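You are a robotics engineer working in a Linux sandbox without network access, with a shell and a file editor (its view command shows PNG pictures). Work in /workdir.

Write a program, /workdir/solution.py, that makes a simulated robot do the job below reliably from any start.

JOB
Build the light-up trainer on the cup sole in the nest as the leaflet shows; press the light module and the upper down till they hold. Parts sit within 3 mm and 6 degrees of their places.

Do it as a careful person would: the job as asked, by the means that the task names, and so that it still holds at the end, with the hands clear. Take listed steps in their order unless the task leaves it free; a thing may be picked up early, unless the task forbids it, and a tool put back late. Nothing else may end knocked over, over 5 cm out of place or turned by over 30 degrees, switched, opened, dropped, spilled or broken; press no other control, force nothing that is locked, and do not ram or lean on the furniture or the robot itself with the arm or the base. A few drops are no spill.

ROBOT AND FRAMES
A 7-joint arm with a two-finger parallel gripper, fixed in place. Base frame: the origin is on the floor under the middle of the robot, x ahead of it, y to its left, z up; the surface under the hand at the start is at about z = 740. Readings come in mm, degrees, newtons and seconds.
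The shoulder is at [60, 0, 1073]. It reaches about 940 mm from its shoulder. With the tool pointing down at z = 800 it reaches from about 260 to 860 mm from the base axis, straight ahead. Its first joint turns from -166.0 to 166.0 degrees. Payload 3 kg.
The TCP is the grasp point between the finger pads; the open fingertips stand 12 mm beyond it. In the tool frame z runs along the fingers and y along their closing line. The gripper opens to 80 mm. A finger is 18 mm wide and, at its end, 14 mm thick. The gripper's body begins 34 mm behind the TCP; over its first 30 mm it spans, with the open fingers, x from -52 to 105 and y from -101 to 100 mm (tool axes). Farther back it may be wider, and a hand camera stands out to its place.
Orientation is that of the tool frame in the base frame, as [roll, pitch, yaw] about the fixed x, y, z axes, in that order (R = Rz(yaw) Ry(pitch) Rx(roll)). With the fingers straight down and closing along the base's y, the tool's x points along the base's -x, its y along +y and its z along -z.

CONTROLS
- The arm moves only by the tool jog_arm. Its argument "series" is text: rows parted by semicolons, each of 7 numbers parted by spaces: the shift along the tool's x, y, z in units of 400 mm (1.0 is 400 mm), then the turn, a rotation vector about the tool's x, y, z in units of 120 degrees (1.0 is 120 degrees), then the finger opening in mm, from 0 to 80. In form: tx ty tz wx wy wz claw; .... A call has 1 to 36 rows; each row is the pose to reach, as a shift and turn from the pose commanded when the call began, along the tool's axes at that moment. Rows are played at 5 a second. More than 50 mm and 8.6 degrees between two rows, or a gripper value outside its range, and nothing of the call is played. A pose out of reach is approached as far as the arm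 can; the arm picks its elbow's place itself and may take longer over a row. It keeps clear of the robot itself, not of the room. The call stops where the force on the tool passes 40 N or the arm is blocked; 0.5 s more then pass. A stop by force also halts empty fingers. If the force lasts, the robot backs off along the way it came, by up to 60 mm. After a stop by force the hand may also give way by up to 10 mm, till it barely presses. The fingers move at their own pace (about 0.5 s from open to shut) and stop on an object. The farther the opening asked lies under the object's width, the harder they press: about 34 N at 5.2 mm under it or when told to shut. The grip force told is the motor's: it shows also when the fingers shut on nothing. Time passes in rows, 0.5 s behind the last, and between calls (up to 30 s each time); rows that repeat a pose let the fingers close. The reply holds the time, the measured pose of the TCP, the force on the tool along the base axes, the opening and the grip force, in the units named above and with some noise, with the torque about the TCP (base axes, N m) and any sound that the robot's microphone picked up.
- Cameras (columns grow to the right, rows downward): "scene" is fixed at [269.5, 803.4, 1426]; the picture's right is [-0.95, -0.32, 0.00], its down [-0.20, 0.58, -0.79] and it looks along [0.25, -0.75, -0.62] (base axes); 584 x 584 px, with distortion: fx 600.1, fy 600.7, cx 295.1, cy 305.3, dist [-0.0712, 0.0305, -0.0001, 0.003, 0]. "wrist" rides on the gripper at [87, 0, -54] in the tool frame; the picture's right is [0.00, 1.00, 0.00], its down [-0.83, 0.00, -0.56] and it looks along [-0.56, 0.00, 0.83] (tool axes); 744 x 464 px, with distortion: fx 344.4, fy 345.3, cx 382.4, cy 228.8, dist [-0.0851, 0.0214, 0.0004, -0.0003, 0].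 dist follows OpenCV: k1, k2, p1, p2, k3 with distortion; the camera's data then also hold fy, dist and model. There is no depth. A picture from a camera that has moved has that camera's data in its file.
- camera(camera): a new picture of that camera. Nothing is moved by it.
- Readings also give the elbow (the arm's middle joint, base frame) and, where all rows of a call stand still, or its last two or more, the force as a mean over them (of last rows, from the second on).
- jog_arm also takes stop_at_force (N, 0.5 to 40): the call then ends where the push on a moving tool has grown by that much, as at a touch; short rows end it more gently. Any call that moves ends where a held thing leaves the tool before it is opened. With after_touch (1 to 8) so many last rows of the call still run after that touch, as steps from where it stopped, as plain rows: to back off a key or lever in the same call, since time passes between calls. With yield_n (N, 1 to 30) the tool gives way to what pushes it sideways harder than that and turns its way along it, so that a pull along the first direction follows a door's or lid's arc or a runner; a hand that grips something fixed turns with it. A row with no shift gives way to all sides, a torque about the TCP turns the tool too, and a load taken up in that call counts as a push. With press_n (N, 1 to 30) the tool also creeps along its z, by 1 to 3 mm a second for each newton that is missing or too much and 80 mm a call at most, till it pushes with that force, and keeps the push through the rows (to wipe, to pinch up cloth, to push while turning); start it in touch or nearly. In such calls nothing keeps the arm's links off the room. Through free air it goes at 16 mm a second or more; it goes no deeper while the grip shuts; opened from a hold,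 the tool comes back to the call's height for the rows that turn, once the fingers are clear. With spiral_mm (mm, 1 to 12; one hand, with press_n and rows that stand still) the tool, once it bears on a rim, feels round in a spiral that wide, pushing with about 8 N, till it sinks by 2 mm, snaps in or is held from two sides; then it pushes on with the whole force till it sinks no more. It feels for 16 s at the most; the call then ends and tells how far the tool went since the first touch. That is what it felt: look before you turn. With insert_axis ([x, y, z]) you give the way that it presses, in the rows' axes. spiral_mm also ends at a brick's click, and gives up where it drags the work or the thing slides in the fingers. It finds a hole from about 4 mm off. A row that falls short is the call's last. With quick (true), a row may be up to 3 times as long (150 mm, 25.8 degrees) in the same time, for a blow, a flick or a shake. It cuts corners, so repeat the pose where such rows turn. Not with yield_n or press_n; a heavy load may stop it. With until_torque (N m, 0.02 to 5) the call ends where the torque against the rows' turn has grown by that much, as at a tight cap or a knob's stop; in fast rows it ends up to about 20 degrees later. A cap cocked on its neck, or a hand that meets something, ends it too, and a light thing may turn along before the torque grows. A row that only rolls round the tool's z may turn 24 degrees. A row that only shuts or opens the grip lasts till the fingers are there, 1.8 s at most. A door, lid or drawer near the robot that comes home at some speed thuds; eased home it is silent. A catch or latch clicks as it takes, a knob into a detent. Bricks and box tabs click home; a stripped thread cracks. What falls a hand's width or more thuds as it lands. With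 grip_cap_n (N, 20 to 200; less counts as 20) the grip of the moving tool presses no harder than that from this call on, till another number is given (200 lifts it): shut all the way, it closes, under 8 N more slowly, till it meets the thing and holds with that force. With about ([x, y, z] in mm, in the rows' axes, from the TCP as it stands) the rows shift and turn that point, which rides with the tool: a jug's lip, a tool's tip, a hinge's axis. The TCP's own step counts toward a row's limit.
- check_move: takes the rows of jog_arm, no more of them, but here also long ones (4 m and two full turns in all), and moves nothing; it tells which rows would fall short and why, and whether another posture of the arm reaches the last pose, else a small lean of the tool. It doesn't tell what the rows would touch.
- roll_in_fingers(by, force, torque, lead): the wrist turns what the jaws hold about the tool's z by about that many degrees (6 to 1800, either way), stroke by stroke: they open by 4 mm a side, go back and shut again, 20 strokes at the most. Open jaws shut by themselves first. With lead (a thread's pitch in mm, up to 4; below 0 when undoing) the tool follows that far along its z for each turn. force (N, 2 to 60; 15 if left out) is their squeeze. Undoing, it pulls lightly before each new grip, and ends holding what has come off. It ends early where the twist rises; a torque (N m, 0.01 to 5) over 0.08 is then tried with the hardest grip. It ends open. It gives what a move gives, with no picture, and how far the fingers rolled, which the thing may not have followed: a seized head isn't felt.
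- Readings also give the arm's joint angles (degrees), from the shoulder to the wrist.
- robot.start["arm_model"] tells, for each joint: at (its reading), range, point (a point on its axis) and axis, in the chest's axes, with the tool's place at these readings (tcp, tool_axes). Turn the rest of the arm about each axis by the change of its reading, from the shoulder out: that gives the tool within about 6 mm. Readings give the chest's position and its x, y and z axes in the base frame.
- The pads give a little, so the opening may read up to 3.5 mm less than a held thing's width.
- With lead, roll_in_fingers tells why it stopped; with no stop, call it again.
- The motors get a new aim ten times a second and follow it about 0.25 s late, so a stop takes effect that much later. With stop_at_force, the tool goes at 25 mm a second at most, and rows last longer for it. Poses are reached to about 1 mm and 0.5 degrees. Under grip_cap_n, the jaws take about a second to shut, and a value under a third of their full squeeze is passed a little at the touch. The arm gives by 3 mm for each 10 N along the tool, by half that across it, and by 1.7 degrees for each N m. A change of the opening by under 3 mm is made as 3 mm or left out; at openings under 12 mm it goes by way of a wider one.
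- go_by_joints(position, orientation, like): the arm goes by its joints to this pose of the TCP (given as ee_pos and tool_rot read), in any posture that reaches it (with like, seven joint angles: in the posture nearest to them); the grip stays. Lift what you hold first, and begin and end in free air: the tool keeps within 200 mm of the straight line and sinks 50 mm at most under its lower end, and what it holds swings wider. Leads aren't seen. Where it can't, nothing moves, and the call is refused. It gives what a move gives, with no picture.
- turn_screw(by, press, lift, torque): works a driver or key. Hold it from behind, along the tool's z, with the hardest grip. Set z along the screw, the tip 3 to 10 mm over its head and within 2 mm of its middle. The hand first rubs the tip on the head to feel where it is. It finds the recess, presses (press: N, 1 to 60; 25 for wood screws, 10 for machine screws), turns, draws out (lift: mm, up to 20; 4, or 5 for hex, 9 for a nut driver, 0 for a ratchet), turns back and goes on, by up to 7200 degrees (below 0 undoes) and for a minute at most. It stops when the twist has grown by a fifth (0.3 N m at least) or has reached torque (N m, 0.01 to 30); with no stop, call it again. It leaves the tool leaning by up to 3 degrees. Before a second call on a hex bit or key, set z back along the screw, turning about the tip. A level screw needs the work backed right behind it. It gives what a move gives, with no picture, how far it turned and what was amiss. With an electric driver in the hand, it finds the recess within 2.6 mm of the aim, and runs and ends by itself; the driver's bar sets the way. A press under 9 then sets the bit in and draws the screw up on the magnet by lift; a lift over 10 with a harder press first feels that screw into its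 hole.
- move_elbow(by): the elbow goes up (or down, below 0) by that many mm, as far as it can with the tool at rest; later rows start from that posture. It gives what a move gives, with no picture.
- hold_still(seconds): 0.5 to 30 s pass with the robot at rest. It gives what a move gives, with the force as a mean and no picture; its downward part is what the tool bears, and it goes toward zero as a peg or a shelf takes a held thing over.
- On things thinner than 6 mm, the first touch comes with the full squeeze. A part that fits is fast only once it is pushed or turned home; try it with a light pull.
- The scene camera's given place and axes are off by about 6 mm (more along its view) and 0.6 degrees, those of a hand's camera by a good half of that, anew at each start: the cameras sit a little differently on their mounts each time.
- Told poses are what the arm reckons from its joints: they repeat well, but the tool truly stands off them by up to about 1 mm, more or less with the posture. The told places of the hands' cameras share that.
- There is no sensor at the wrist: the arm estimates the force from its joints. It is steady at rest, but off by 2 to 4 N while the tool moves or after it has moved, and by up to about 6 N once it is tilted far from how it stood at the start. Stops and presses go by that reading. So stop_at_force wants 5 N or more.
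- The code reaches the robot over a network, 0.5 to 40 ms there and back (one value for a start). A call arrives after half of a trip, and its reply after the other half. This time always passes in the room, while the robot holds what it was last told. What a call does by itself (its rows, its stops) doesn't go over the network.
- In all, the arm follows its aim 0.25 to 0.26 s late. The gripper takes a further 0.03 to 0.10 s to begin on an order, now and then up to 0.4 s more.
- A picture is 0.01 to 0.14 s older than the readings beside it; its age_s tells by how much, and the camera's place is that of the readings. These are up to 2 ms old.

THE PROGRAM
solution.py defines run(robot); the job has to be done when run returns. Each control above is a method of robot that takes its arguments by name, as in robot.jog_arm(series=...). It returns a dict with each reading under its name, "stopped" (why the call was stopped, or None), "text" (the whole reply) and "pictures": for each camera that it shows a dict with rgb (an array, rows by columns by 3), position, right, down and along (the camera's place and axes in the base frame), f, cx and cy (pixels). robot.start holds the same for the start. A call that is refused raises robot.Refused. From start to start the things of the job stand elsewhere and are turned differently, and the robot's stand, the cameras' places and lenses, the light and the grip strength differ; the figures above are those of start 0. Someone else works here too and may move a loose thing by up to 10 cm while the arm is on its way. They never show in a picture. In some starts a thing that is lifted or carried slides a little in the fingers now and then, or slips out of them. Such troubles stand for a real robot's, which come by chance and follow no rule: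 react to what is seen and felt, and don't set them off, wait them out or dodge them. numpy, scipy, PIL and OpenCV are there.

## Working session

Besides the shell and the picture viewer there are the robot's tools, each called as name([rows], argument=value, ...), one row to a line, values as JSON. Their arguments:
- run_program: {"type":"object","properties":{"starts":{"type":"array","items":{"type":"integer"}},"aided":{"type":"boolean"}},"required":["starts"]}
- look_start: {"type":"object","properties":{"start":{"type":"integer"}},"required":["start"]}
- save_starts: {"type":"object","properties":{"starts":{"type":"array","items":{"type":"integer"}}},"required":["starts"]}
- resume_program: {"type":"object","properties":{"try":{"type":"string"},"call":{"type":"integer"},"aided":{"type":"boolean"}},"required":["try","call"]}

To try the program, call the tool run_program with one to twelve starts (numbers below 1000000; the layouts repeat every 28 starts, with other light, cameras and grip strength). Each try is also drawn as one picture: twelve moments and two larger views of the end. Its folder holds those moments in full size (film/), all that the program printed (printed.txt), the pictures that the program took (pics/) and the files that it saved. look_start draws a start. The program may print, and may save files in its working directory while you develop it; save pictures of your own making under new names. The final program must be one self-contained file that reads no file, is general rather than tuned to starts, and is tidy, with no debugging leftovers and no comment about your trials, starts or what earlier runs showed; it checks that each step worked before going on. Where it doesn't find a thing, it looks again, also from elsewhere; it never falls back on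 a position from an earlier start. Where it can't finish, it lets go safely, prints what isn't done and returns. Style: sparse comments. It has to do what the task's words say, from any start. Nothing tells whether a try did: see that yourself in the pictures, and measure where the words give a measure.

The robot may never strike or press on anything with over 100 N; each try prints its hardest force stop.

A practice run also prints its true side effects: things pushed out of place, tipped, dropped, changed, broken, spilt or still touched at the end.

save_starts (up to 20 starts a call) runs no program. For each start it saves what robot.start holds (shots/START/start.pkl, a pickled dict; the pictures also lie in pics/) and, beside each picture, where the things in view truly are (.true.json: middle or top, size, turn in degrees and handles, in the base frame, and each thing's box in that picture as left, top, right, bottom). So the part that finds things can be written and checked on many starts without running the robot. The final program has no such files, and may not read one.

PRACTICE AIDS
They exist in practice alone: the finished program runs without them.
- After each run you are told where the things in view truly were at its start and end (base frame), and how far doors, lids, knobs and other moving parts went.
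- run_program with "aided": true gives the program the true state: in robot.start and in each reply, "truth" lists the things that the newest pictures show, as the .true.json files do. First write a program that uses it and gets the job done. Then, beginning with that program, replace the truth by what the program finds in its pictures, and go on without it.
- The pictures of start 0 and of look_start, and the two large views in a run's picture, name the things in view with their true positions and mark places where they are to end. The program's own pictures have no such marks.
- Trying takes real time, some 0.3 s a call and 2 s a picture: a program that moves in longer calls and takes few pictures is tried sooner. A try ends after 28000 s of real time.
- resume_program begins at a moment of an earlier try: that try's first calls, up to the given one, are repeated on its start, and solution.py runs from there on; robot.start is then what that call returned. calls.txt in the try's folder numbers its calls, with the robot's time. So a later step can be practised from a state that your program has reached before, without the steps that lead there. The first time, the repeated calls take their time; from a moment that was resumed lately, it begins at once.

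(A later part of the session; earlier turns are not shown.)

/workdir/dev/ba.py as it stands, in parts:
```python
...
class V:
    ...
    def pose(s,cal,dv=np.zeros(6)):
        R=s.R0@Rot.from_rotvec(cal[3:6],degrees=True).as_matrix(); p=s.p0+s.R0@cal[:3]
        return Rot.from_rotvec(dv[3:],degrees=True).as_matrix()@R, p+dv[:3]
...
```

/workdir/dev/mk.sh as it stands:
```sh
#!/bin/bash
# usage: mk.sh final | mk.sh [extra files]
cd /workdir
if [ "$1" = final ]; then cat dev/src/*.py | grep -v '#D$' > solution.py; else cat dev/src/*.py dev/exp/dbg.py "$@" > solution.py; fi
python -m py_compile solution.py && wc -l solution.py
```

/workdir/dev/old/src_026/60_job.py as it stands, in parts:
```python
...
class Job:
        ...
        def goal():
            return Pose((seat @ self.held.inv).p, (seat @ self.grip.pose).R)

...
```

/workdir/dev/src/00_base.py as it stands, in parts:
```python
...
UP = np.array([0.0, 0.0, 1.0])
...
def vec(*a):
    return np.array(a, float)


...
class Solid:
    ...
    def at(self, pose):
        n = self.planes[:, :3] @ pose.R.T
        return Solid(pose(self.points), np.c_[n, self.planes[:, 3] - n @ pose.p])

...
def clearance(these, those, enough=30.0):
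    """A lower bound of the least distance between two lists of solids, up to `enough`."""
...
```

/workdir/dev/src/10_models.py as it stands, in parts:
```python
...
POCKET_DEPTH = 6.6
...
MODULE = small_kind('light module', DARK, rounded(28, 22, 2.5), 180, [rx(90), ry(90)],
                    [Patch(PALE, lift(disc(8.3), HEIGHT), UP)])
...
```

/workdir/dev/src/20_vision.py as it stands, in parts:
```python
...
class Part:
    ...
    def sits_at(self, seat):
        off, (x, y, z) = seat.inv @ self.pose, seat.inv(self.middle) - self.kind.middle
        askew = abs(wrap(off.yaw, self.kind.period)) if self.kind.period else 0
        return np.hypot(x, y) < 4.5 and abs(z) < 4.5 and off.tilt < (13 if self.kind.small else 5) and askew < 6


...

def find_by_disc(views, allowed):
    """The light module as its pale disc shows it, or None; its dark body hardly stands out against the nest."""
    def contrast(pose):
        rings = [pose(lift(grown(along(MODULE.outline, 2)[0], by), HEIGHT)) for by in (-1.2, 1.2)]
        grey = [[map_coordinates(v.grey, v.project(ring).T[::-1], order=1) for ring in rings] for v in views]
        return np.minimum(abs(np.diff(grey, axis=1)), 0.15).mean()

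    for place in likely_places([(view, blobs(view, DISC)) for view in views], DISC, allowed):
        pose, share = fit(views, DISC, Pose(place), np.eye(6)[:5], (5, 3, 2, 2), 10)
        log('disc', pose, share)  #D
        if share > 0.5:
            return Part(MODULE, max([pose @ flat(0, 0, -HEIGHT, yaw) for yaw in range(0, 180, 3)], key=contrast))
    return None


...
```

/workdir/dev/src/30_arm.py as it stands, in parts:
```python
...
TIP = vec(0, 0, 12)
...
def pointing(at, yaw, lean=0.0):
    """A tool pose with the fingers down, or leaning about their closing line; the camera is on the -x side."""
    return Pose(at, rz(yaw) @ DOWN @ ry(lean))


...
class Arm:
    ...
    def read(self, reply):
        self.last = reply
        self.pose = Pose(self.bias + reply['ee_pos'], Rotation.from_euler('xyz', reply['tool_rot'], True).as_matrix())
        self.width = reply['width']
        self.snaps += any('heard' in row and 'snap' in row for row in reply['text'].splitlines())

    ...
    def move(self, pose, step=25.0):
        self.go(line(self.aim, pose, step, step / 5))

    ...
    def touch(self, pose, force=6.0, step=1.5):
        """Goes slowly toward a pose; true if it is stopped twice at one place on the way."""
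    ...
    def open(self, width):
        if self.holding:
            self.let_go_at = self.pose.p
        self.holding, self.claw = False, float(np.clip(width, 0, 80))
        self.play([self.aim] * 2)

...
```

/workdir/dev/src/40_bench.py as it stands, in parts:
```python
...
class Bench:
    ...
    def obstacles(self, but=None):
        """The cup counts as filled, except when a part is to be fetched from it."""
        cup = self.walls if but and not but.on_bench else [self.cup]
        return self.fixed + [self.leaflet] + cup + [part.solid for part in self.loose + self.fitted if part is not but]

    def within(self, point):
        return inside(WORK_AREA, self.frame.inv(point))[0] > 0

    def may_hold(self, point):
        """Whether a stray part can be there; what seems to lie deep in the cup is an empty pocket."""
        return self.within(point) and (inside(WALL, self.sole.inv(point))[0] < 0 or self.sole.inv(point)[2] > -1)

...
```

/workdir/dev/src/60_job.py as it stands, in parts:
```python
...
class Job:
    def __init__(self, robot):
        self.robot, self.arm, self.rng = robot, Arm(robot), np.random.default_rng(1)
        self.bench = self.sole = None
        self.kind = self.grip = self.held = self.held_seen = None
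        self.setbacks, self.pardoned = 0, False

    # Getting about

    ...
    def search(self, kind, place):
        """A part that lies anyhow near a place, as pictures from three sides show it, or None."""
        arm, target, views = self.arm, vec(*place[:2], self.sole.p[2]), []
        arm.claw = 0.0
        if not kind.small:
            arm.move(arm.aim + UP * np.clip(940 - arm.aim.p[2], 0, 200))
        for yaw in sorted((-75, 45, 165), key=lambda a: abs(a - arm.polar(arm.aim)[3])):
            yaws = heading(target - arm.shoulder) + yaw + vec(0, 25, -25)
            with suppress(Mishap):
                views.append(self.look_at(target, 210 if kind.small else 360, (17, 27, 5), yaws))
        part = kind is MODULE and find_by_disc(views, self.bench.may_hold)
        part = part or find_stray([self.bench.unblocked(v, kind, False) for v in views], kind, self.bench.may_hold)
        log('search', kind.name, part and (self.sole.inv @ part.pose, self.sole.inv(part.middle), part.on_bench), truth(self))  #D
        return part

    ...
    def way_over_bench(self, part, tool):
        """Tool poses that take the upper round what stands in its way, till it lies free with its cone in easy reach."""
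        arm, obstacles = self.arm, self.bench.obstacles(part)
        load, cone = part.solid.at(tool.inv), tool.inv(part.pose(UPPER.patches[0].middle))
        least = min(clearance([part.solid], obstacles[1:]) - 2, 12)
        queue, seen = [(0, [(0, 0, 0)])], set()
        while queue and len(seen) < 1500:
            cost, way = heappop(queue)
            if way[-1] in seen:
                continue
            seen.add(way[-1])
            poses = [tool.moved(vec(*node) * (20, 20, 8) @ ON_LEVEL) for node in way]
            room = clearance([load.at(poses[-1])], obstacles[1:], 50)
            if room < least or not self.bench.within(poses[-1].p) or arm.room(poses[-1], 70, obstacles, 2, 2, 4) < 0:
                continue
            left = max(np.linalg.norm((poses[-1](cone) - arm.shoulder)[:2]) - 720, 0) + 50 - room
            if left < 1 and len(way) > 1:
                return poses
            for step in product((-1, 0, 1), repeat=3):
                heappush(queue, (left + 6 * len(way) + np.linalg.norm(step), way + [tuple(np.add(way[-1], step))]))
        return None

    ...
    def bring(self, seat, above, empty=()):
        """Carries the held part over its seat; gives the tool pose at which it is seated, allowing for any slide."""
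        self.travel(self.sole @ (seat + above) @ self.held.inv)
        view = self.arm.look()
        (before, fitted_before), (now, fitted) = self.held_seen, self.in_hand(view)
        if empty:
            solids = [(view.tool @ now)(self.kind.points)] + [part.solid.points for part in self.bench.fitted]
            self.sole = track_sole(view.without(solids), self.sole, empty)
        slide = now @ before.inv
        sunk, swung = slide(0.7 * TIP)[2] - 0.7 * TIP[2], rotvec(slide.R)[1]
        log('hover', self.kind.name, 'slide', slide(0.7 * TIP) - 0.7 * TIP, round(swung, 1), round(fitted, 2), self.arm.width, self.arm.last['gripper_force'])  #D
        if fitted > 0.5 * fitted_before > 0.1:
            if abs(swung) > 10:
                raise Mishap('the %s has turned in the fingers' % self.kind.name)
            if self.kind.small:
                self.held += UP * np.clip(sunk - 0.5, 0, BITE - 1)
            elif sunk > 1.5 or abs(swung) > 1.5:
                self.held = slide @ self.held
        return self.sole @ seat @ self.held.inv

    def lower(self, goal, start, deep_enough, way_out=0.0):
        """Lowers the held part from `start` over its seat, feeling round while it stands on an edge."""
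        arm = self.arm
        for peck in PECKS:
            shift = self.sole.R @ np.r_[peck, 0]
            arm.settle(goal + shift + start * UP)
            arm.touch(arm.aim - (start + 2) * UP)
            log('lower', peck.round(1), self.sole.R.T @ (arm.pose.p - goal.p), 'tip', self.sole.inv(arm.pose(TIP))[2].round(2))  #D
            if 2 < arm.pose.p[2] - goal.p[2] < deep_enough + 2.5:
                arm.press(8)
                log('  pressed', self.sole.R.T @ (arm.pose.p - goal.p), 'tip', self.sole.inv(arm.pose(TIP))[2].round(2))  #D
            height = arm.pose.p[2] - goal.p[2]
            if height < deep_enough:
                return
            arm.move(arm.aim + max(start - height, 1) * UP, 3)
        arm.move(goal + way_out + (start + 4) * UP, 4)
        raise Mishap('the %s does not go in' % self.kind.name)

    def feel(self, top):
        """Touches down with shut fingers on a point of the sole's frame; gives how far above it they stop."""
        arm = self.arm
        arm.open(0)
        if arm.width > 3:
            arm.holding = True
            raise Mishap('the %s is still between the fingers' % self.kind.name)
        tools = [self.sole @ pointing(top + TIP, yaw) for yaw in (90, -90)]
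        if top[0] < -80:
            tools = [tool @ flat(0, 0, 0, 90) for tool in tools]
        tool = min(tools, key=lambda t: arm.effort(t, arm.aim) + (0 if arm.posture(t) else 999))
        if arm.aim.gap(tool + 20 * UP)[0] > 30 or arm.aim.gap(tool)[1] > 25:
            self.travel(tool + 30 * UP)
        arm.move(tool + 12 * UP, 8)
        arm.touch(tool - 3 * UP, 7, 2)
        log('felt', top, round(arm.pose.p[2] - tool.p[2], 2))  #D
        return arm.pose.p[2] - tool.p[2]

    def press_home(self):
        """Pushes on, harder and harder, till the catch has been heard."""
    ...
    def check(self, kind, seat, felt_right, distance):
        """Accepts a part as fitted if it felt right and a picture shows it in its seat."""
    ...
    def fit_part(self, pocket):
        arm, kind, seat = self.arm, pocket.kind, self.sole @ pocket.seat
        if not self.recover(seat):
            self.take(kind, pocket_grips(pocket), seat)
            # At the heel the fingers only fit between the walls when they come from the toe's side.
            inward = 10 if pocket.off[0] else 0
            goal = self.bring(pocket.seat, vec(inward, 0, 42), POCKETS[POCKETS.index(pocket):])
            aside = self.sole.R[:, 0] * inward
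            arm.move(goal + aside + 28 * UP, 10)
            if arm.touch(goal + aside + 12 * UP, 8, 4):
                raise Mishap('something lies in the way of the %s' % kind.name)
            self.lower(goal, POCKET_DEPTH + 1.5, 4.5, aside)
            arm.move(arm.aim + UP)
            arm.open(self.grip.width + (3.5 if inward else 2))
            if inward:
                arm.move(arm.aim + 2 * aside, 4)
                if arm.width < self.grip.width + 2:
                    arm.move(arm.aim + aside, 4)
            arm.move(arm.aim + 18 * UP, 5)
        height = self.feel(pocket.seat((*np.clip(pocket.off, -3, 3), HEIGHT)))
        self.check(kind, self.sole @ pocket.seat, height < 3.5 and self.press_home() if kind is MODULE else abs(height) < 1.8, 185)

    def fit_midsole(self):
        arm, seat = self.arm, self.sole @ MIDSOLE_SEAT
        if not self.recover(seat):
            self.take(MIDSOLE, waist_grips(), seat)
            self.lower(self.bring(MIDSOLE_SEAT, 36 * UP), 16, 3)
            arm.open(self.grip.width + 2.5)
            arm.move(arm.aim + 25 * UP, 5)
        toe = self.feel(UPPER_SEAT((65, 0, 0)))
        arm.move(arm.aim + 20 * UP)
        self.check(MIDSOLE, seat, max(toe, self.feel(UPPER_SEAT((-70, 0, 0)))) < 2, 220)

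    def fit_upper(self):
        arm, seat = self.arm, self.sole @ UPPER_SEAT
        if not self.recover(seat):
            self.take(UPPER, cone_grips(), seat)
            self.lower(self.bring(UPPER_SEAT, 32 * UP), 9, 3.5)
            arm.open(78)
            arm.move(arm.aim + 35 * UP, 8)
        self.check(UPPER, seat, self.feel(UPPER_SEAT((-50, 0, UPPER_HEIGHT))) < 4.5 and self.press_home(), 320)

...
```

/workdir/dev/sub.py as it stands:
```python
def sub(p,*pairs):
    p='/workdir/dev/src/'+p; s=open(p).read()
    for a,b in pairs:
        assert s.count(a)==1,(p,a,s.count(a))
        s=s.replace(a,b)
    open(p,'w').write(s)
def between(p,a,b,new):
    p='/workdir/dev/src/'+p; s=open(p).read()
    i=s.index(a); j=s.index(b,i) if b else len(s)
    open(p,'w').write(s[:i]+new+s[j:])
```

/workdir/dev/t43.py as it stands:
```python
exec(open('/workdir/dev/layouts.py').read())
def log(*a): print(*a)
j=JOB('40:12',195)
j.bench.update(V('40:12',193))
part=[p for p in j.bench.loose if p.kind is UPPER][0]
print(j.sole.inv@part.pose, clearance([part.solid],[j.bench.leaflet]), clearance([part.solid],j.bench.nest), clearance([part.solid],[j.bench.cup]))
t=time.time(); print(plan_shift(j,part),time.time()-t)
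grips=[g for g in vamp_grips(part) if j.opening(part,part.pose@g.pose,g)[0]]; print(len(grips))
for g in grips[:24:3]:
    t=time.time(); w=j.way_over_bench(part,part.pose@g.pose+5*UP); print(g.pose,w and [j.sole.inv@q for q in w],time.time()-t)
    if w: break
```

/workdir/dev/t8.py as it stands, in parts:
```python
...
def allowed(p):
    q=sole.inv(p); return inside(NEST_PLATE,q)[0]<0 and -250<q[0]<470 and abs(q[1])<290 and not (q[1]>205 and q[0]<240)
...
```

View /workdir/dev/a.png

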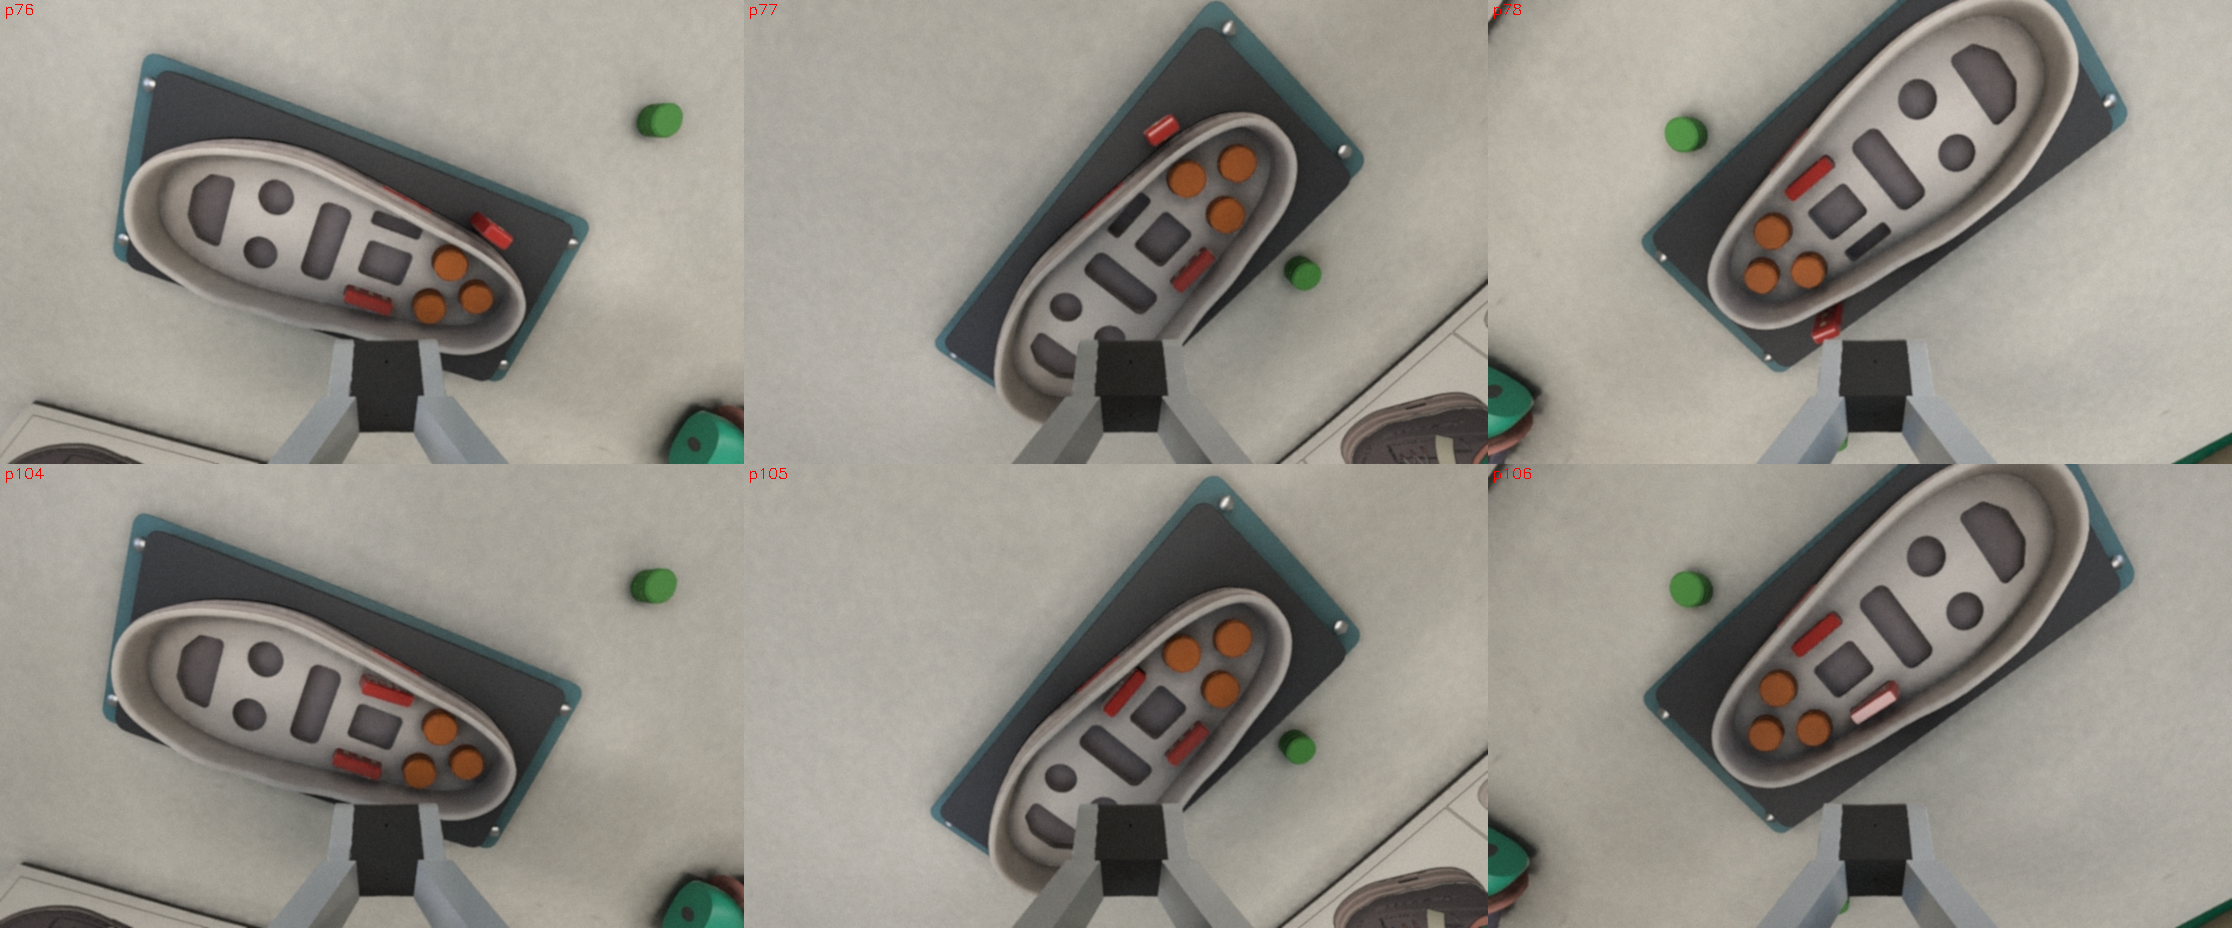

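```bash
cd /workdir; grep -v 'strays\|track\|last look\|gripped\|hover\|calibr\|nest\|leaflet\|survey' runs/040_start17/log.txt | cut -c1-260 | tail -32; echo; grep -v 'strays\|track\|last look\|gripped\|hover\|calibr\|nest\|leaflet\|survey' runs/040_start12/log.txt | cut -c1-260 | awk '$1>470 && $1<760'
```

```text
 1144 p157 sits toe pad (1.3 -0.3 0.0 | 0.0 0.0 1.2) 0.62 1.0 [('toe p', 80, 4, 0, 0, 0), ('cup s', 0, 1, 4, 0, 0)]
 1148 p158 examine midsole [((61.1 680.3 740.0 | 0.0 0.0 -82.2), 1.0)]
 1168 p161 DROP midsole mode 0 [-2.87  0.2  54.82]
 1169 p161 Trouble: test drop
 1169 p161   at (-4.4 0.8 54.9 | 180.0 -0.1 0.2) 50.5 None [('midso', -1, 1, 47, 0, 1), ('cup s', 0, 1, 4, 0, 0)]
 1186 p164 search midsole ((-0.7 0.1 11.4 | -0.7 -0.1 0.2), array([ 0.12,  1.23, 15.64]), False) [('midso', -1, 1, 12, 0, 0), ('cup s', 0, 1, 4, 0, 0)]
 1194 p164 felt [65.   0.  16.4] -0.61
 1202 p164 felt [-70.    0.   16.4] -0.51
 1211 p165 sits midsole (-1.7 0.1 0.0 | 0.0 0.0 0.5) 0.6 1.0 [('midso', -1, 1, 12, 0, 0), ('cup s', 0, 1, 4, 0, 0)]
 1215 p166 examine lasted upper [((299.7 851.8 780.5 | 96.0 -5.4 6.2), 0.93)]
 1221 p167 examine lasted upper [((300.1 852.2 780.5 | 96.0 -5.4 6.0), 0.98)]
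 1221 p167   refined (299.9 851.7 780.7 | 95.8 -5.4 6.1)
 1221 p167 shift lasted upper [ 75. 757. 763.  21.   1. -19.] [ 87. 575. 858.  63. -63.  32.] (-194.1 -15.3 1.5 | -174.3 17.7 -37.4) 11
 1250 p170 examine lasted upper [((113.3 633.2 740.0 | 0.0 0.0 61.3), 0.97)]
 1270 p173 DROP lasted upper mode 2 [-44.65 -27.03 160.41]
 1271 p173 Trouble: test drop
 1271 p173   at (-55.7 -10.8 160.6 | -179.8 -0.5 -90.1) 72.9 None [('laste', -1, 1, 105, 0, 1), ('cup s', 0, 1, 4, 0, 0)]
 1284 p176 search lasted upper ((44.0 -106.4 24.2 | 104.7 -0.5 -9.1), array([  35.28, -161.72,   10.95]), True) [('cup s', 0, 1, 4, 0, 0)]
 1289 p177 examine lasted upper [((349.2 496.8 780.5 | 96.0 -5.4 -53.6), 0.88)]
 1294 p178 examine lasted upper [((354.0 492.2 780.5 | 96.0 -5.4 -56.3), 0.92)]
 1294 p178   refined (354.0 499.5 785.7 | 104.3 -0.7 -53.9)
 1294 p178 shift lasted upper [ 71. 514. 757. 145. -23. -32.] [ 62. 546. 858.  58.  49. -31.] (-36.6 -206.3 -5.0 | 179.1 -39.3 81.4) 11
 1332 p180 Trouble: a pose was out of reach
 1332 p180   at (26.7 -208.7 208.5 | -179.6 -13.1 -15.5) 78.9 None [('cup s', 0, 1, 4, 0, 0)]
 1343 p180 unwind [163.6 -28.4 -91.4 128.9 -41.7  67.6 -23.2] (270.6 439.1 1000.5 | -179.7 -13.1 -60.1)
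 1349 p181 examine lasted upper [((266.6 441.0 740.0 | 0.0 0.0 -149.8), 0.97)]
 1371 p184 lower [0. 0.] [-0.39  0.18  1.64] tip 120.21
 1380 p184 felt [-50.    0.  131.4] 2.01
 1382 p184 press 12 [-50.6    1.58 132.91] 0
 1384 p184 press 22 [-50.17   1.6  131.61] 1
 1388 p185 sits lasted upper (-0.3 -0.3 0.0 | 0.0 0.0 0.4) 0.78 0.93 [('laste', -1, 0, 74, 0, 0), ('cup s', 0, 1, 4, 0, 0)]
 1389 p185 The trainer is built.

  472 p62 examine heel pod [((384.1 406.8 740.0 | 0.0 0.0 -12.8), 0.96)]
  495 p65 lower [0. 0.] [ 0.16 -0.13  3.92] tip 8.75
  497 p65   pressed [0.01 0.01 2.62] tip 7.45
  508 p65 felt [-64.  -15.5   8.4] 0.05
  517 p66 sits heel pod (-0.6 -0.1 0.0 | 0.0 0.0 0.0) 0.75 1.0 [('heel ', -65, 16, 2, -50, 180), ('heel ', -89, 1, 2, -48, 0), ('heel ', -65, -16, 2, -104, 0), ('cup s', 0, 1, 6, 0, 0)]
  521 p67 examine light bar [((686.4 274.9 740.0 | 0.0 0.0 101.7), 0.87)]
  540 p70 DROP light bar mode 0 [-27.33  21.8   52.21]
  541 p70 Trouble: test drop
  541 p70   at (-27.3 21.4 52.9 | 179.9 0.1 -90.0) 39.8 None [('light', -28, 24, 44, 0, 1), ('cup s', 0, 1, 6, 0, 0)]
  556 p73 search light bar ((-27.3 27.8 -6.9 | -13.5 0.1 179.7), array([-27.33,  26.08,   0.38]), False) [('light', -29, 25, 2, 0, 0), ('cup s', 0, 1, 6, 0, 0)]
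  556 p73 rub (-26.1 21.4 20.4 | 180.0 0.0 105.1) [  4.18 -15.44   0.  ] 0.35
  569 p73   touched [-26.69  21.53   8.75] [1.0, -2.6, 0.8]
  577 p73   rubbed [-20.39   6.56  -1.15] [1.5, -4.5, 4.9]
  579 p73 Trouble: the light bar could not be taken where it lay
  579 p73   at (-22.1 5.9 39.2 | -179.9 -0.2 105.0) 0.0 None [('light', -29, 25, 2, 0, 0), ('cup s', 0, 1, 6, 0, 0)]
  593 p76 search light bar ((-27.1 25.9 -7.6 | -2.4 -0.2 -179.5), array([-27.08,  25.6 ,  -0.13]), False) [('light', -28, 26, 2, 1, 0), ('cup s', 0, 1, 6, 0, 0)]
  603 p76 felt [-27.   22.    8.4] 0.54
  606 p77 sits light bar (-0.0 0.6 0.0 | 0.0 0.0 0.7) 0.69 0.97 [('light', -28, 26, 2, 1, 0), ('cup s', 0, 1, 6, 0, 0)]
  611 p78 examine light bar [((781.8 353.0 740.0 | 0.0 0.0 26.6), 0.78)]
  611 p78 shift light bar [ 26. 797. 756. 180.   0.   0.] [ 25. 681. 756.  91.   0.   0.] (246.9 87.0 -4.0 | 180.0 0.0 71.1) 16
  638 p81 examine light bar [((682.2 280.2 740.0 | 0.0 0.0 116.3), 0.89)]
  653 p83 STOP stopped in row 15: the held thing left the tool; the commanded pose is now the measured one [505.2, 467.3, 820.0] [1.6, -1.9, 0.7] []
  657 p83 Trouble: the part left the fingers
  657 p83   at (-27.1 -22.6 59.4 | 179.8 -0.1 90.0) 18.7 stopped in row 15: the held thing left the tool; the commanded pose is now the measured one [('light', -28, 26, 2, 1, 0), ('cup s', 0, 1, 6, 0, 0)]
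  672 p86 search light bar ((-27.3 -14.5 3.4 | -86.7 2.3 175.4), array([-27.97, -21.95,   3.84]), False) [('light', -28, 26, 2, 1, 0), ('light', -29, -22, 5, -4, 88), ('cup s', 0, 1, 6, 0, 0)]
  672 p86 rub (-24.6 -18.6 20.7 | -180.0 0.0 -104.9) [11.28 11.34  0.  ] 0.35
  685 p86   touched [-24.51 -17.96   8.02] [1.7, 0.8, 2.9]
  693 p86   rubbed [-12.65  -6.94   2.32] [1.0, -1.1, 0.8]
  694 p86 Trouble: the light bar could not be taken where it lay
  694 p86   at (-12.6 -7.0 44.8 | -180.0 0.1 -104.8) 0.0 None [('light', -28, 26, 2, 1, 0), ('light', -29, -22, 5, -4, 88), ('cup s', 0, 1, 6, 0, 0)]
  708 p89 search light bar ((-26.8 -28.6 3.1 | -75.8 3.6 -15.9), array([-24.7 , -21.61,   4.97]), False) [('light', -28, 26, 2, 0, 0), ('light', -26, -22, 5, -15, 90), ('cup s', 0, 1, 6, 0, 0)]
  708 p89 shift light bar [ 46. 657. 775. 162.   9.  27.] [ 44. 509. 756.  44.  19. -20.] (-21.4 -10.7 14.9 | 180.0 28.0 73.1) 3
  742 p92 examine light bar [((427.2 373.7 744.0 | 90.0 0.0 0.4), 0.79)]
  748 p93 examine light bar [((426.9 373.4 744.0 | 90.0 0.0 -0.2), 0.89)]
  748 p93 shift light bar [ 44. 510. 756.  46.  20. -19.] [  50.  517.  762. -110.   46.  -17.] (-2.6 -157.9 -4.1 | 180.0 28.0 -44.9) 16
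```

```bash
cd /workdir; python - <<'E'
exec(open('dev/sub.py').read())
sub('20_vision.py',("(13 if self.kind.small else 5)","(20 if self.kind.small else 5)"))
sub('60_job.py',
("""        arm, target, views = self.arm, vec(*place[:2], self.sole.p[2]), []
""","""        def allowed(point):
            return self.bench.may_hold(point) and np.linalg.norm(point - target) < (170 if kind.small else 320)

        arm, target, views = self.arm, vec(*place[:2], self.sole.p[2]), []
"""),
("find_by_disc(views, self.bench.may_hold)","find_by_disc(views, allowed)"),
("for v in views], kind, self.bench.may_hold)","for v in views], kind, allowed)"),
("""        least = min(clearance([part.solid], obstacles[1:]) - 2, 12)
""","""        least = vec(*[clearance([part.solid], [solid], 14) - 2 for solid in obstacles[1:]])
"""),
("""            room = clearance([load.at(poses[-1])], obstacles[1:], 50)
            if room < least or not self.bench.within(poses[-1].p) or arm.room(poses[-1], 70, obstacles, 2, 2, 4) < 0:
                continue
            left = max(np.linalg.norm((poses[-1](cone) - arm.shoulder)[:2]) - 720, 0) + 50 - room
""","""            end, loads = poses[-1], [load.at(poses[-1])]
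            room = vec(*[clearance(loads, [solid], 50) for solid in obstacles[1:]])
            if any(room < least) or not self.bench.within(end.p) or arm.room(end, 70, obstacles, 2, 2, 4) < 0:
                continue
            left = max(np.linalg.norm((end(cone) - arm.shoulder)[:2]) - 720, 0) + 50 - room.min()
"""),
("""        self.setbacks, self.pardoned = 0, False
""","""        self.setbacks, self.pardoned = 0, False
        self.level = 0.0  # How much higher the sole feels than it looks.
"""),
("        return self.sole @ seat @ self.held.inv\n","        return self.sole @ seat @ self.held.inv + self.level * UP\n"),
("""            if 2 < arm.pose.p[2] - goal.p[2] < deep_enough + 2.5:""","""            if 2.3 < arm.pose.p[2] - goal.p[2] < deep_enough + 2.5:"""),
("""            if height < deep_enough:
                return
""","""            if height < deep_enough:
                return height
"""),
('''stands on an edge."""''','''stands on an edge; gives its height."""'''),
("pointing(top + TIP, yaw) for yaw in (90, -90)]","pointing(top + TIP + self.level * UP, yaw) for yaw in (90, -90)]"),
("arm.touch(tool - 3 * UP, 7, 2)","arm.touch(tool - 4 * UP, 7, 2)"),
("round(arm.pose.p[2] - tool.p[2], 2))  #D","round(self.level, 2), round(arm.pose.p[2] - tool.p[2], 2))  #D"),
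("""            self.lower(goal, POCKET_DEPTH + 1.5, 4.5, aside)
            arm.move(arm.aim + UP)
""","""            height = self.lower(goal, POCKET_DEPTH + 1.8, 4.7, aside)
            if height < 2.5:
                arm.move(arm.aim + UP * min(3 - height, 1.5))
"""),
("""        self.check(kind, self.sole @ pocket.seat, height < 3.5 and self.press_home() if kind is MODULE else abs(height) < 1.8, 185)
""","""        felt_right = height < 4.2 and self.press_home() if kind is MODULE else abs(height) < 2.3
        self.check(kind, self.sole @ pocket.seat, felt_right, 185)
        self.level += 0 if kind is MODULE else height / 2
"""),
("36 * UP), 16, 3)","36 * UP), 16, 3.3)"),
("32 * UP), 9, 3.5)","32 * UP), 9, 3.9)"),
)
E
python dev/t43.py | cut -c1-300; dev/mk.sh
for f in runs/03[34]_start*/log.txt runs/040_start1[257]/log.txt; do awk '/hover (midsole|lasted)/{on=1; printf "%s: ", $4} on&&/lower|pressed/{s=$0; sub(/\] tip.*/,"",s); n=split(s,a," "); printf "%s ", a[n]} on&&/felt/{printf "felt %s | ", $NF; on=0}' $f; echo " $f"; done
```

```text
(38.0 88.1 20.0 | -96.0 -5.4 5.4) -4.635488498274469 8.120453166741981 30.0
(None, 0) 0.08330845832824707
50
(69.5 -8.1 22.3 | 80.3 2.6 -165.2) [(104.2 117.6 37.3 | 176.0 -9.6 -173.5), (75.9 117.7 37.3 | 176.0 -9.6 -173.5), (47.6 117.8 37.3 | 176.0 -9.6 -173.5), (19.3 117.8 37.3 | 176.0 -9.6 -173.5), (-9.0 117.9 37.3 | 176.0 -9.6 -173.5), (-37.3 118.0 37.3 | 176.0 -9.6 -173.5), (-65.6 118.1 37.3 | 176.0 -9
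1848 solution.py
midsole: 0.45 felt -0.14 | lasted: 2.36 2.06 felt 2.58 |  runs/033_start14/log.txt
midsole: 0.36 felt -0.98 | lasted: 2.25 1.45 felt 2.2 |  runs/033_start16/log.txt
midsole: 0.56 felt -0.47 | lasted: 4.05 3.75 3.55 3.45 felt 2.52 |  runs/033_start19/log.txt
midsole: 0.35 felt -0.8 | lasted: 0.77 felt 1.79 |  runs/033_start20/log.txt
midsole: 0.75 felt -0.64 | lasted: 2.16 1.96 felt 2.2 |  runs/033_start21/log.txt
midsole: 0.62 felt 0.66 | lasted: 2.03 2.03 felt 3.04 |  runs/033_start23/log.txt
midsole: 0.03 felt -0.87 | lasted: 1.12 felt 1.48 |  runs/033_start24/log.txt
midsole: 0.45 felt -0.68 | lasted: 2.47 2.17 felt 2.12 |  runs/033_start5/log.txt
midsole: -0.07 felt -1.0 | lasted: 1.81 felt 2.21 |  runs/033_start6/log.txt
midsole: -0.17 felt -1.07 | lasted: 1.44 felt 2.22 |  runs/034_start0/log.txt
midsole: -0.27 felt -1.68 | lasted: 5.53 5.33 5.13 5.13 5.13 4.93 5.23 4.73 5.23 5.03 5.83 5.73 5.63 5.43 5.43 5.33 6.23 5.03 4.83 4.93 4.83 5.43 5.33 5.63 5.53 7.33 lasted: 1.34 felt 1.68 |  runs/034_start10/log.txt
midsole: -0.21 felt -1.41 | lasted: 1.18 felt 0.95 |  runs/034_start11/log.txt
 runs/034_start12/log.txt
midsole: 0.73 felt -0.51 | lasted: 2.11 1.81 felt 2.66 |  runs/034_start13/log.txt
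midsole: 0.45 felt -0.8 | lasted: 1.64 felt 2.73 |  runs/034_start4/log.txt
midsole: 0.06 felt -0.37 | lasted: 1.88 felt 2.64 |  runs/034_start7/log.txt
midsole: 1.1 felt -0.26 | lasted: 1.91 felt 3.05 |  runs/034_start9/log.txt
midsole: felt 0.2 | lasted:  runs/040_start12/log.txt
midsole: felt 0.05 | lasted: lasted: 1.75 felt 3.26 |  runs/040_start15/log.txt
midsole: felt -0.61 | lasted: lasted: 1.64 felt 2.01 |  runs/040_start17/log.txt
```

run_program(starts=[12,15,17,18,22,25,26,27], aided=true)

```text
start 12: the program ran to its end; ended at 872 s after 571 calls; force stops 0; side effects: none; picture: runs/041_start12/film.png
truly, at the start (base frame, mm): heel pod middle [724.0, 400.0, 747.0], turned -161.0 degrees; heel pod middle [542.0, 322.0, 747.0], turned 105.0 degrees; heel pod middle [844.0, 252.0, 747.0], turned -118.0 degrees; forefoot pod middle [577.0, 564.0, 747.0], turned 104.0 degrees; forefoot pod middle [586.0, 95.0, 747.0], turned -163.0 degrees; light bar middle [686.0, 276.0, 747.0], turned -78.0 degrees; light bar middle [781.0, 354.0, 747.0], turned 25.0 degrees; arch support middle [899.0, 276.0, 747.0], turned -83.0 degrees; toe pad middle [657.0, 490.0, 748.0], turned -42.0 degrees; midsole middle [288.0, 610.0, 744.0], turned 152.0 degrees; light module middle [583.0, 238.0, 747.0], turned -110.0 degrees; lasted upper middle [391.0, 809.0, 774.0], turned 37.0 degrees
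truly, at the end (base frame, mm): lasted upper middle [540.0, 465.0, 836.0], turned -45.0 degrees; cup sole middle [541.0, 464.0, 766.0], turned -45.0 degrees; leaflet middle [757.0, 652.0, 873.0], turned -46.0 degrees
Trouble: the part left the fingers
The trainer is built.

start 15: the program ran to its end; ended at 837 s after 553 calls; force stops 0; side effects: none; picture: runs/041_start15/film.png
truly, at the start (base frame, mm): heel pod middle [332.0, 533.0, 747.0], turned -163.0 degrees; heel pod middle [885.0, 294.0, 747.0], turned -24.0 degrees; heel pod middle [766.0, 385.0, 747.0], turned 166.0 degrees; forefoot pod middle [297.0, 440.0, 747.0], turned -38.0 degrees; forefoot pod middle [519.0, 544.0, 747.0], turned -74.0 degrees; light bar middle [643.0, 232.0, 747.0], turned 39.0 degrees; light bar middle [597.0, 271.0, 747.0], turned 69.0 degrees; arch support middle [818.0, 315.0, 747.0], turned -174.0 degrees; toe pad middle [737.0, 267.0, 748.0], turned 36.0 degrees; midsole middle [147.0, 486.0, 744.0], turned 98.0 degrees; light module middle [643.0, 41.0, 747.0], turned 25.0 degrees; lasted upper middle [321.0, 787.0, 774.0], turned 49.0 degrees
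truly, at the end (base frame, mm): lasted upper middle [505.0, 429.0, 836.0], turned -45.0 degrees; cup sole middle [505.0, 429.0, 766.0], turned -45.0 degrees; leaflet middle [712.0, 662.0, 873.0], turned -42.0 degrees
The trainer is built.

start 17: the program ran to its end; ended at 836 s after 510 calls; force stops 0; side effects: none; picture: runs/041_start17/film.png
truly, at the start (base frame, mm): heel pod middle [495.0, 660.0, 747.0], turned 136.0 degrees; heel pod middle [319.0, 543.0, 747.0], turned 121.0 degrees; heel pod middle [554.0, 465.0, 747.0], turned -132.0 degrees; forefoot pod middle [462.0, 724.0, 747.0], turned -173.0 degrees; forefoot pod middle [600.0, 262.0, 747.0], turned 84.0 degrees; light bar middle [207.0, 536.0, 747.0], turned -91.0 degrees; light bar middle [566.0, 565.0, 747.0], turned -179.0 degrees; arch support middle [732.0, 320.0, 747.0], turned 110.0 degrees; toe pad middle [425.0, 406.0, 748.0], turned 148.0 degrees; midsole middle [62.0, 679.0, 744.0], turned -82.0 degrees; light module middle [501.0, 277.0, 747.0], turned -86.0 degrees; lasted upper middle [306.0, 794.0, 774.0], turned 6.0 degrees; cup sole middle [399.0, 606.0, 766.0], turned -45.0 degrees
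truly, at the end (base frame, mm): light bar middle [361.0, 608.0, 762.0], turned -44.0 degrees; light bar middle [397.0, 644.0, 762.0], turned -45.0 degrees; arch support middle [405.0, 601.0, 762.0], turned 135.0 degrees; midsole middle [399.0, 605.0, 774.0], turned -45.0 degrees; lasted upper middle [306.0, 794.0, 774.0], turned 6.0 degrees; cup sole middle [399.0, 607.0, 766.0], turned -45.0 degrees; leaflet middle [623.0, 828.0, 873.0], turned -44.0 degrees
solution.py:1365: UserWarning: Gimbal lock detected. Setting third angle to zero since it is not possible to uniquely determine all angles.
  log('examine', kind.name, [(p.pose, round(p.score, 2)) for p in found if p.kind is kind])  #D
Trouble: the upper cannot be reached
Trouble: the upper cannot be reached
Trouble: the upper cannot be reached
Trouble: the upper cannot be reached
Trouble: the upper cannot be reached
Trouble: the upper cannot be reached
Trouble: the upper cannot be reached
Trouble: the upper cannot be reached
Trouble: the upper cannot be reached
Trouble: the upper cannot be reached
Trouble: the upper cannot be reached
Trouble: the upper cannot be reached
Not done: fitting the upper

start 18: the program ran to its end; ended at 856 s after 587 calls; force stops 0; side effects: none; picture: runs/041_start18/film.png
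truly, at the start (base frame, mm): heel pod middle [791.0, -394.0, 747.0], turned -51.0 degrees; heel pod middle [743.0, -14.0, 747.0], turned -66.0 degrees; heel pod middle [729.0, -95.0, 747.0], turned -48.0 degrees; forefoot pod middle [677.0, -285.0, 747.0], turned 65.0 degrees; forefoot pod middle [536.0, -234.0, 747.0], turned -7.0 degrees; light bar middle [644.0, -192.0, 747.0], turned 162.0 degrees; light bar middle [768.0, -295.0, 747.0], turned -69.0 degrees; arch support middle [548.0, -468.0, 747.0], turned 66.0 degrees; toe pad middle [656.0, -392.0, 748.0], turned 5.0 degrees; midsole middle [510.0, 276.0, 744.0], turned 42.0 degrees; light module middle [347.0, -158.0, 747.0], turned 40.0 degrees; lasted upper middle [739.0, 372.0, 774.0], turned -125.0 degrees; cup sole middle [611.0, -3.0, 766.0], turned -90.0 degrees
truly, at the end (base frame, mm): lasted upper middle [610.0, -3.0, 836.0], turned -90.0 degrees; cup sole middle [610.0, -4.0, 766.0], turned -90.0 degrees; leaflet middle [927.0, -16.0, 873.0], turned -89.0 degrees
The trainer is built.

start 22: the program ran to its end; ended at 1240 s after 848 calls; force stops 0; side effects: none; picture: runs/041_start22/film.png
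truly, at the start (base frame, mm): heel pod middle [664.0, -316.0, 747.0], turned -116.0 degrees; heel pod middle [558.0, -117.0, 747.0], turned 145.0 degrees; heel pod middle [701.0, -264.0, 747.0], turned 89.0 degrees; forefoot pod middle [436.0, -162.0, 747.0], turned 157.0 degrees; forefoot pod middle [738.0, -22.0, 747.0], turned -81.0 degrees; light bar middle [473.0, 157.0, 747.0], turned -73.0 degrees; light bar middle [830.0, -331.0, 747.0], turned 66.0 degrees; arch support middle [474.0, -262.0, 747.0], turned 68.0 degrees; toe pad middle [561.0, -221.0, 748.0], turned 12.0 degrees; midsole middle [380.0, 314.0, 744.0], turned -90.0 degrees; light module middle [484.0, -379.0, 747.0], turned 24.0 degrees; lasted upper middle [687.0, 448.0, 774.0], turned -66.0 degrees; cup sole middle [611.0, 47.0, 766.0], turned -90.0 degrees
truly, at the end (base frame, mm): lasted upper middle [611.0, 47.0, 836.0], turned -90.0 degrees; cup sole middle [611.0, 46.0, 766.0], turned -90.0 degrees; leaflet middle [920.0, -12.0, 873.0], turned -93.0 degrees
Trouble: the fingers missed the heel pod
Trouble: the light bar cannot be brought into a good place
Trouble: the forefoot pod cannot be brought into a good place
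The trainer is built.

start 25: the program ran to its end; ended at 875 s after 579 calls; force stops 0; side effects: none; picture: runs/041_start25/film.png
truly, at the start (base frame, mm): heel pod middle [849.0, 92.0, 747.0], turned 77.0 degrees; heel pod middle [807.0, 30.0, 747.0], turned 67.0 degrees; heel pod middle [842.0, -182.0, 747.0], turned -172.0 degrees; forefoot pod middle [547.0, 66.0, 747.0], turned -131.0 degrees; forefoot pod middle [662.0, -101.0, 747.0], turned -106.0 degrees; light bar middle [802.0, 198.0, 747.0], turned -162.0 degrees; light bar middle [603.0, -125.0, 747.0], turned 161.0 degrees; arch support middle [540.0, -222.0, 747.0], turned -148.0 degrees; toe pad middle [777.0, -63.0, 748.0], turned 84.0 degrees; midsole middle [465.0, 381.0, 744.0], turned -48.0 degrees; light module middle [559.0, -77.0, 747.0], turned -127.0 degrees; lasted upper middle [747.0, 396.0, 774.0], turned -60.0 degrees
truly, at the end (base frame, mm): lasted upper middle [661.0, 97.0, 836.0], turned -90.0 degrees; cup sole middle [661.0, 96.0, 766.0], turned -90.0 degrees; leaflet middle [979.0, 100.0, 873.0], turned -90.0 degrees
Trouble: the toe pad does not sit right
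Trouble: the fingers met something beside the toe pad
The trainer is built.

start 26: the program ran to its end; ended at 1002 s after 689 calls; force stops 0; side effects: none; picture: runs/041_start26/film.png
truly, at the start (base frame, mm): heel pod middle [699.0, 371.0, 747.0], turned 147.0 degrees; heel pod middle [350.0, 315.0, 747.0], turned 52.0 degrees; heel pod middle [715.0, 257.0, 747.0], turned -117.0 degrees; forefoot pod middle [609.0, 289.0, 747.0], turned -124.0 degrees; forefoot pod middle [651.0, 262.0, 747.0], turned 133.0 degrees; light bar middle [775.0, 393.0, 747.0], turned -51.0 degrees; light bar middle [548.0, 562.0, 747.0], turned -78.0 degrees; arch support middle [664.0, 470.0, 747.0], turned -91.0 degrees; toe pad middle [820.0, 255.0, 748.0], turned -136.0 degrees; midsole middle [252.0, 565.0, 744.0], turned -173.0 degrees; light module middle [540.0, 229.0, 747.0], turned -30.0 degrees; lasted upper middle [396.0, 693.0, 774.0], turned -48.0 degrees
truly, at the end (base frame, mm): lasted upper middle [505.0, 430.0, 836.0], turned -45.0 degrees; cup sole middle [505.0, 430.0, 766.0], turned -45.0 degrees; leaflet middle [739.0, 644.0, 873.0], turned -46.0 degrees
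Trouble: the heel pod is not where it was seen
Trouble: the part left the fingers
Trouble: the part left the fingers
The trainer is built.

start 27: the program ran to its end; ended at 858 s after 570 calls; force stops 0; side effects: none; picture: runs/041_start27/film.png
truly, at the start (base frame, mm): heel pod middle [675.0, 503.0, 747.0], turned 100.0 degrees; heel pod middle [574.0, 378.0, 747.0], turned -180.0 degrees; heel pod middle [652.0, 161.0, 747.0], turned -139.0 degrees; forefoot pod middle [281.0, 498.0, 747.0], turned -29.0 degrees; forefoot pod middle [336.0, 437.0, 747.0], turned -134.0 degrees; light bar middle [554.0, 694.0, 747.0], turned 103.0 degrees; light bar middle [626.0, 340.0, 747.0], turned -127.0 degrees; arch support middle [723.0, 462.0, 747.0], turned -84.0 degrees; toe pad middle [409.0, 475.0, 748.0], turned 14.0 degrees; midsole middle [170.0, 573.0, 744.0], turned -144.0 degrees; light module middle [441.0, 247.0, 747.0], turned -63.0 degrees; lasted upper middle [342.0, 798.0, 774.0], turned -35.0 degrees
truly, at the end (base frame, mm): lasted upper middle [469.0, 536.0, 836.0], turned -45.0 degrees; cup sole middle [470.0, 535.0, 766.0], turned -45.0 degrees; leaflet middle [692.0, 763.0, 873.0], turned -45.0 degrees
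The trainer is built.
```

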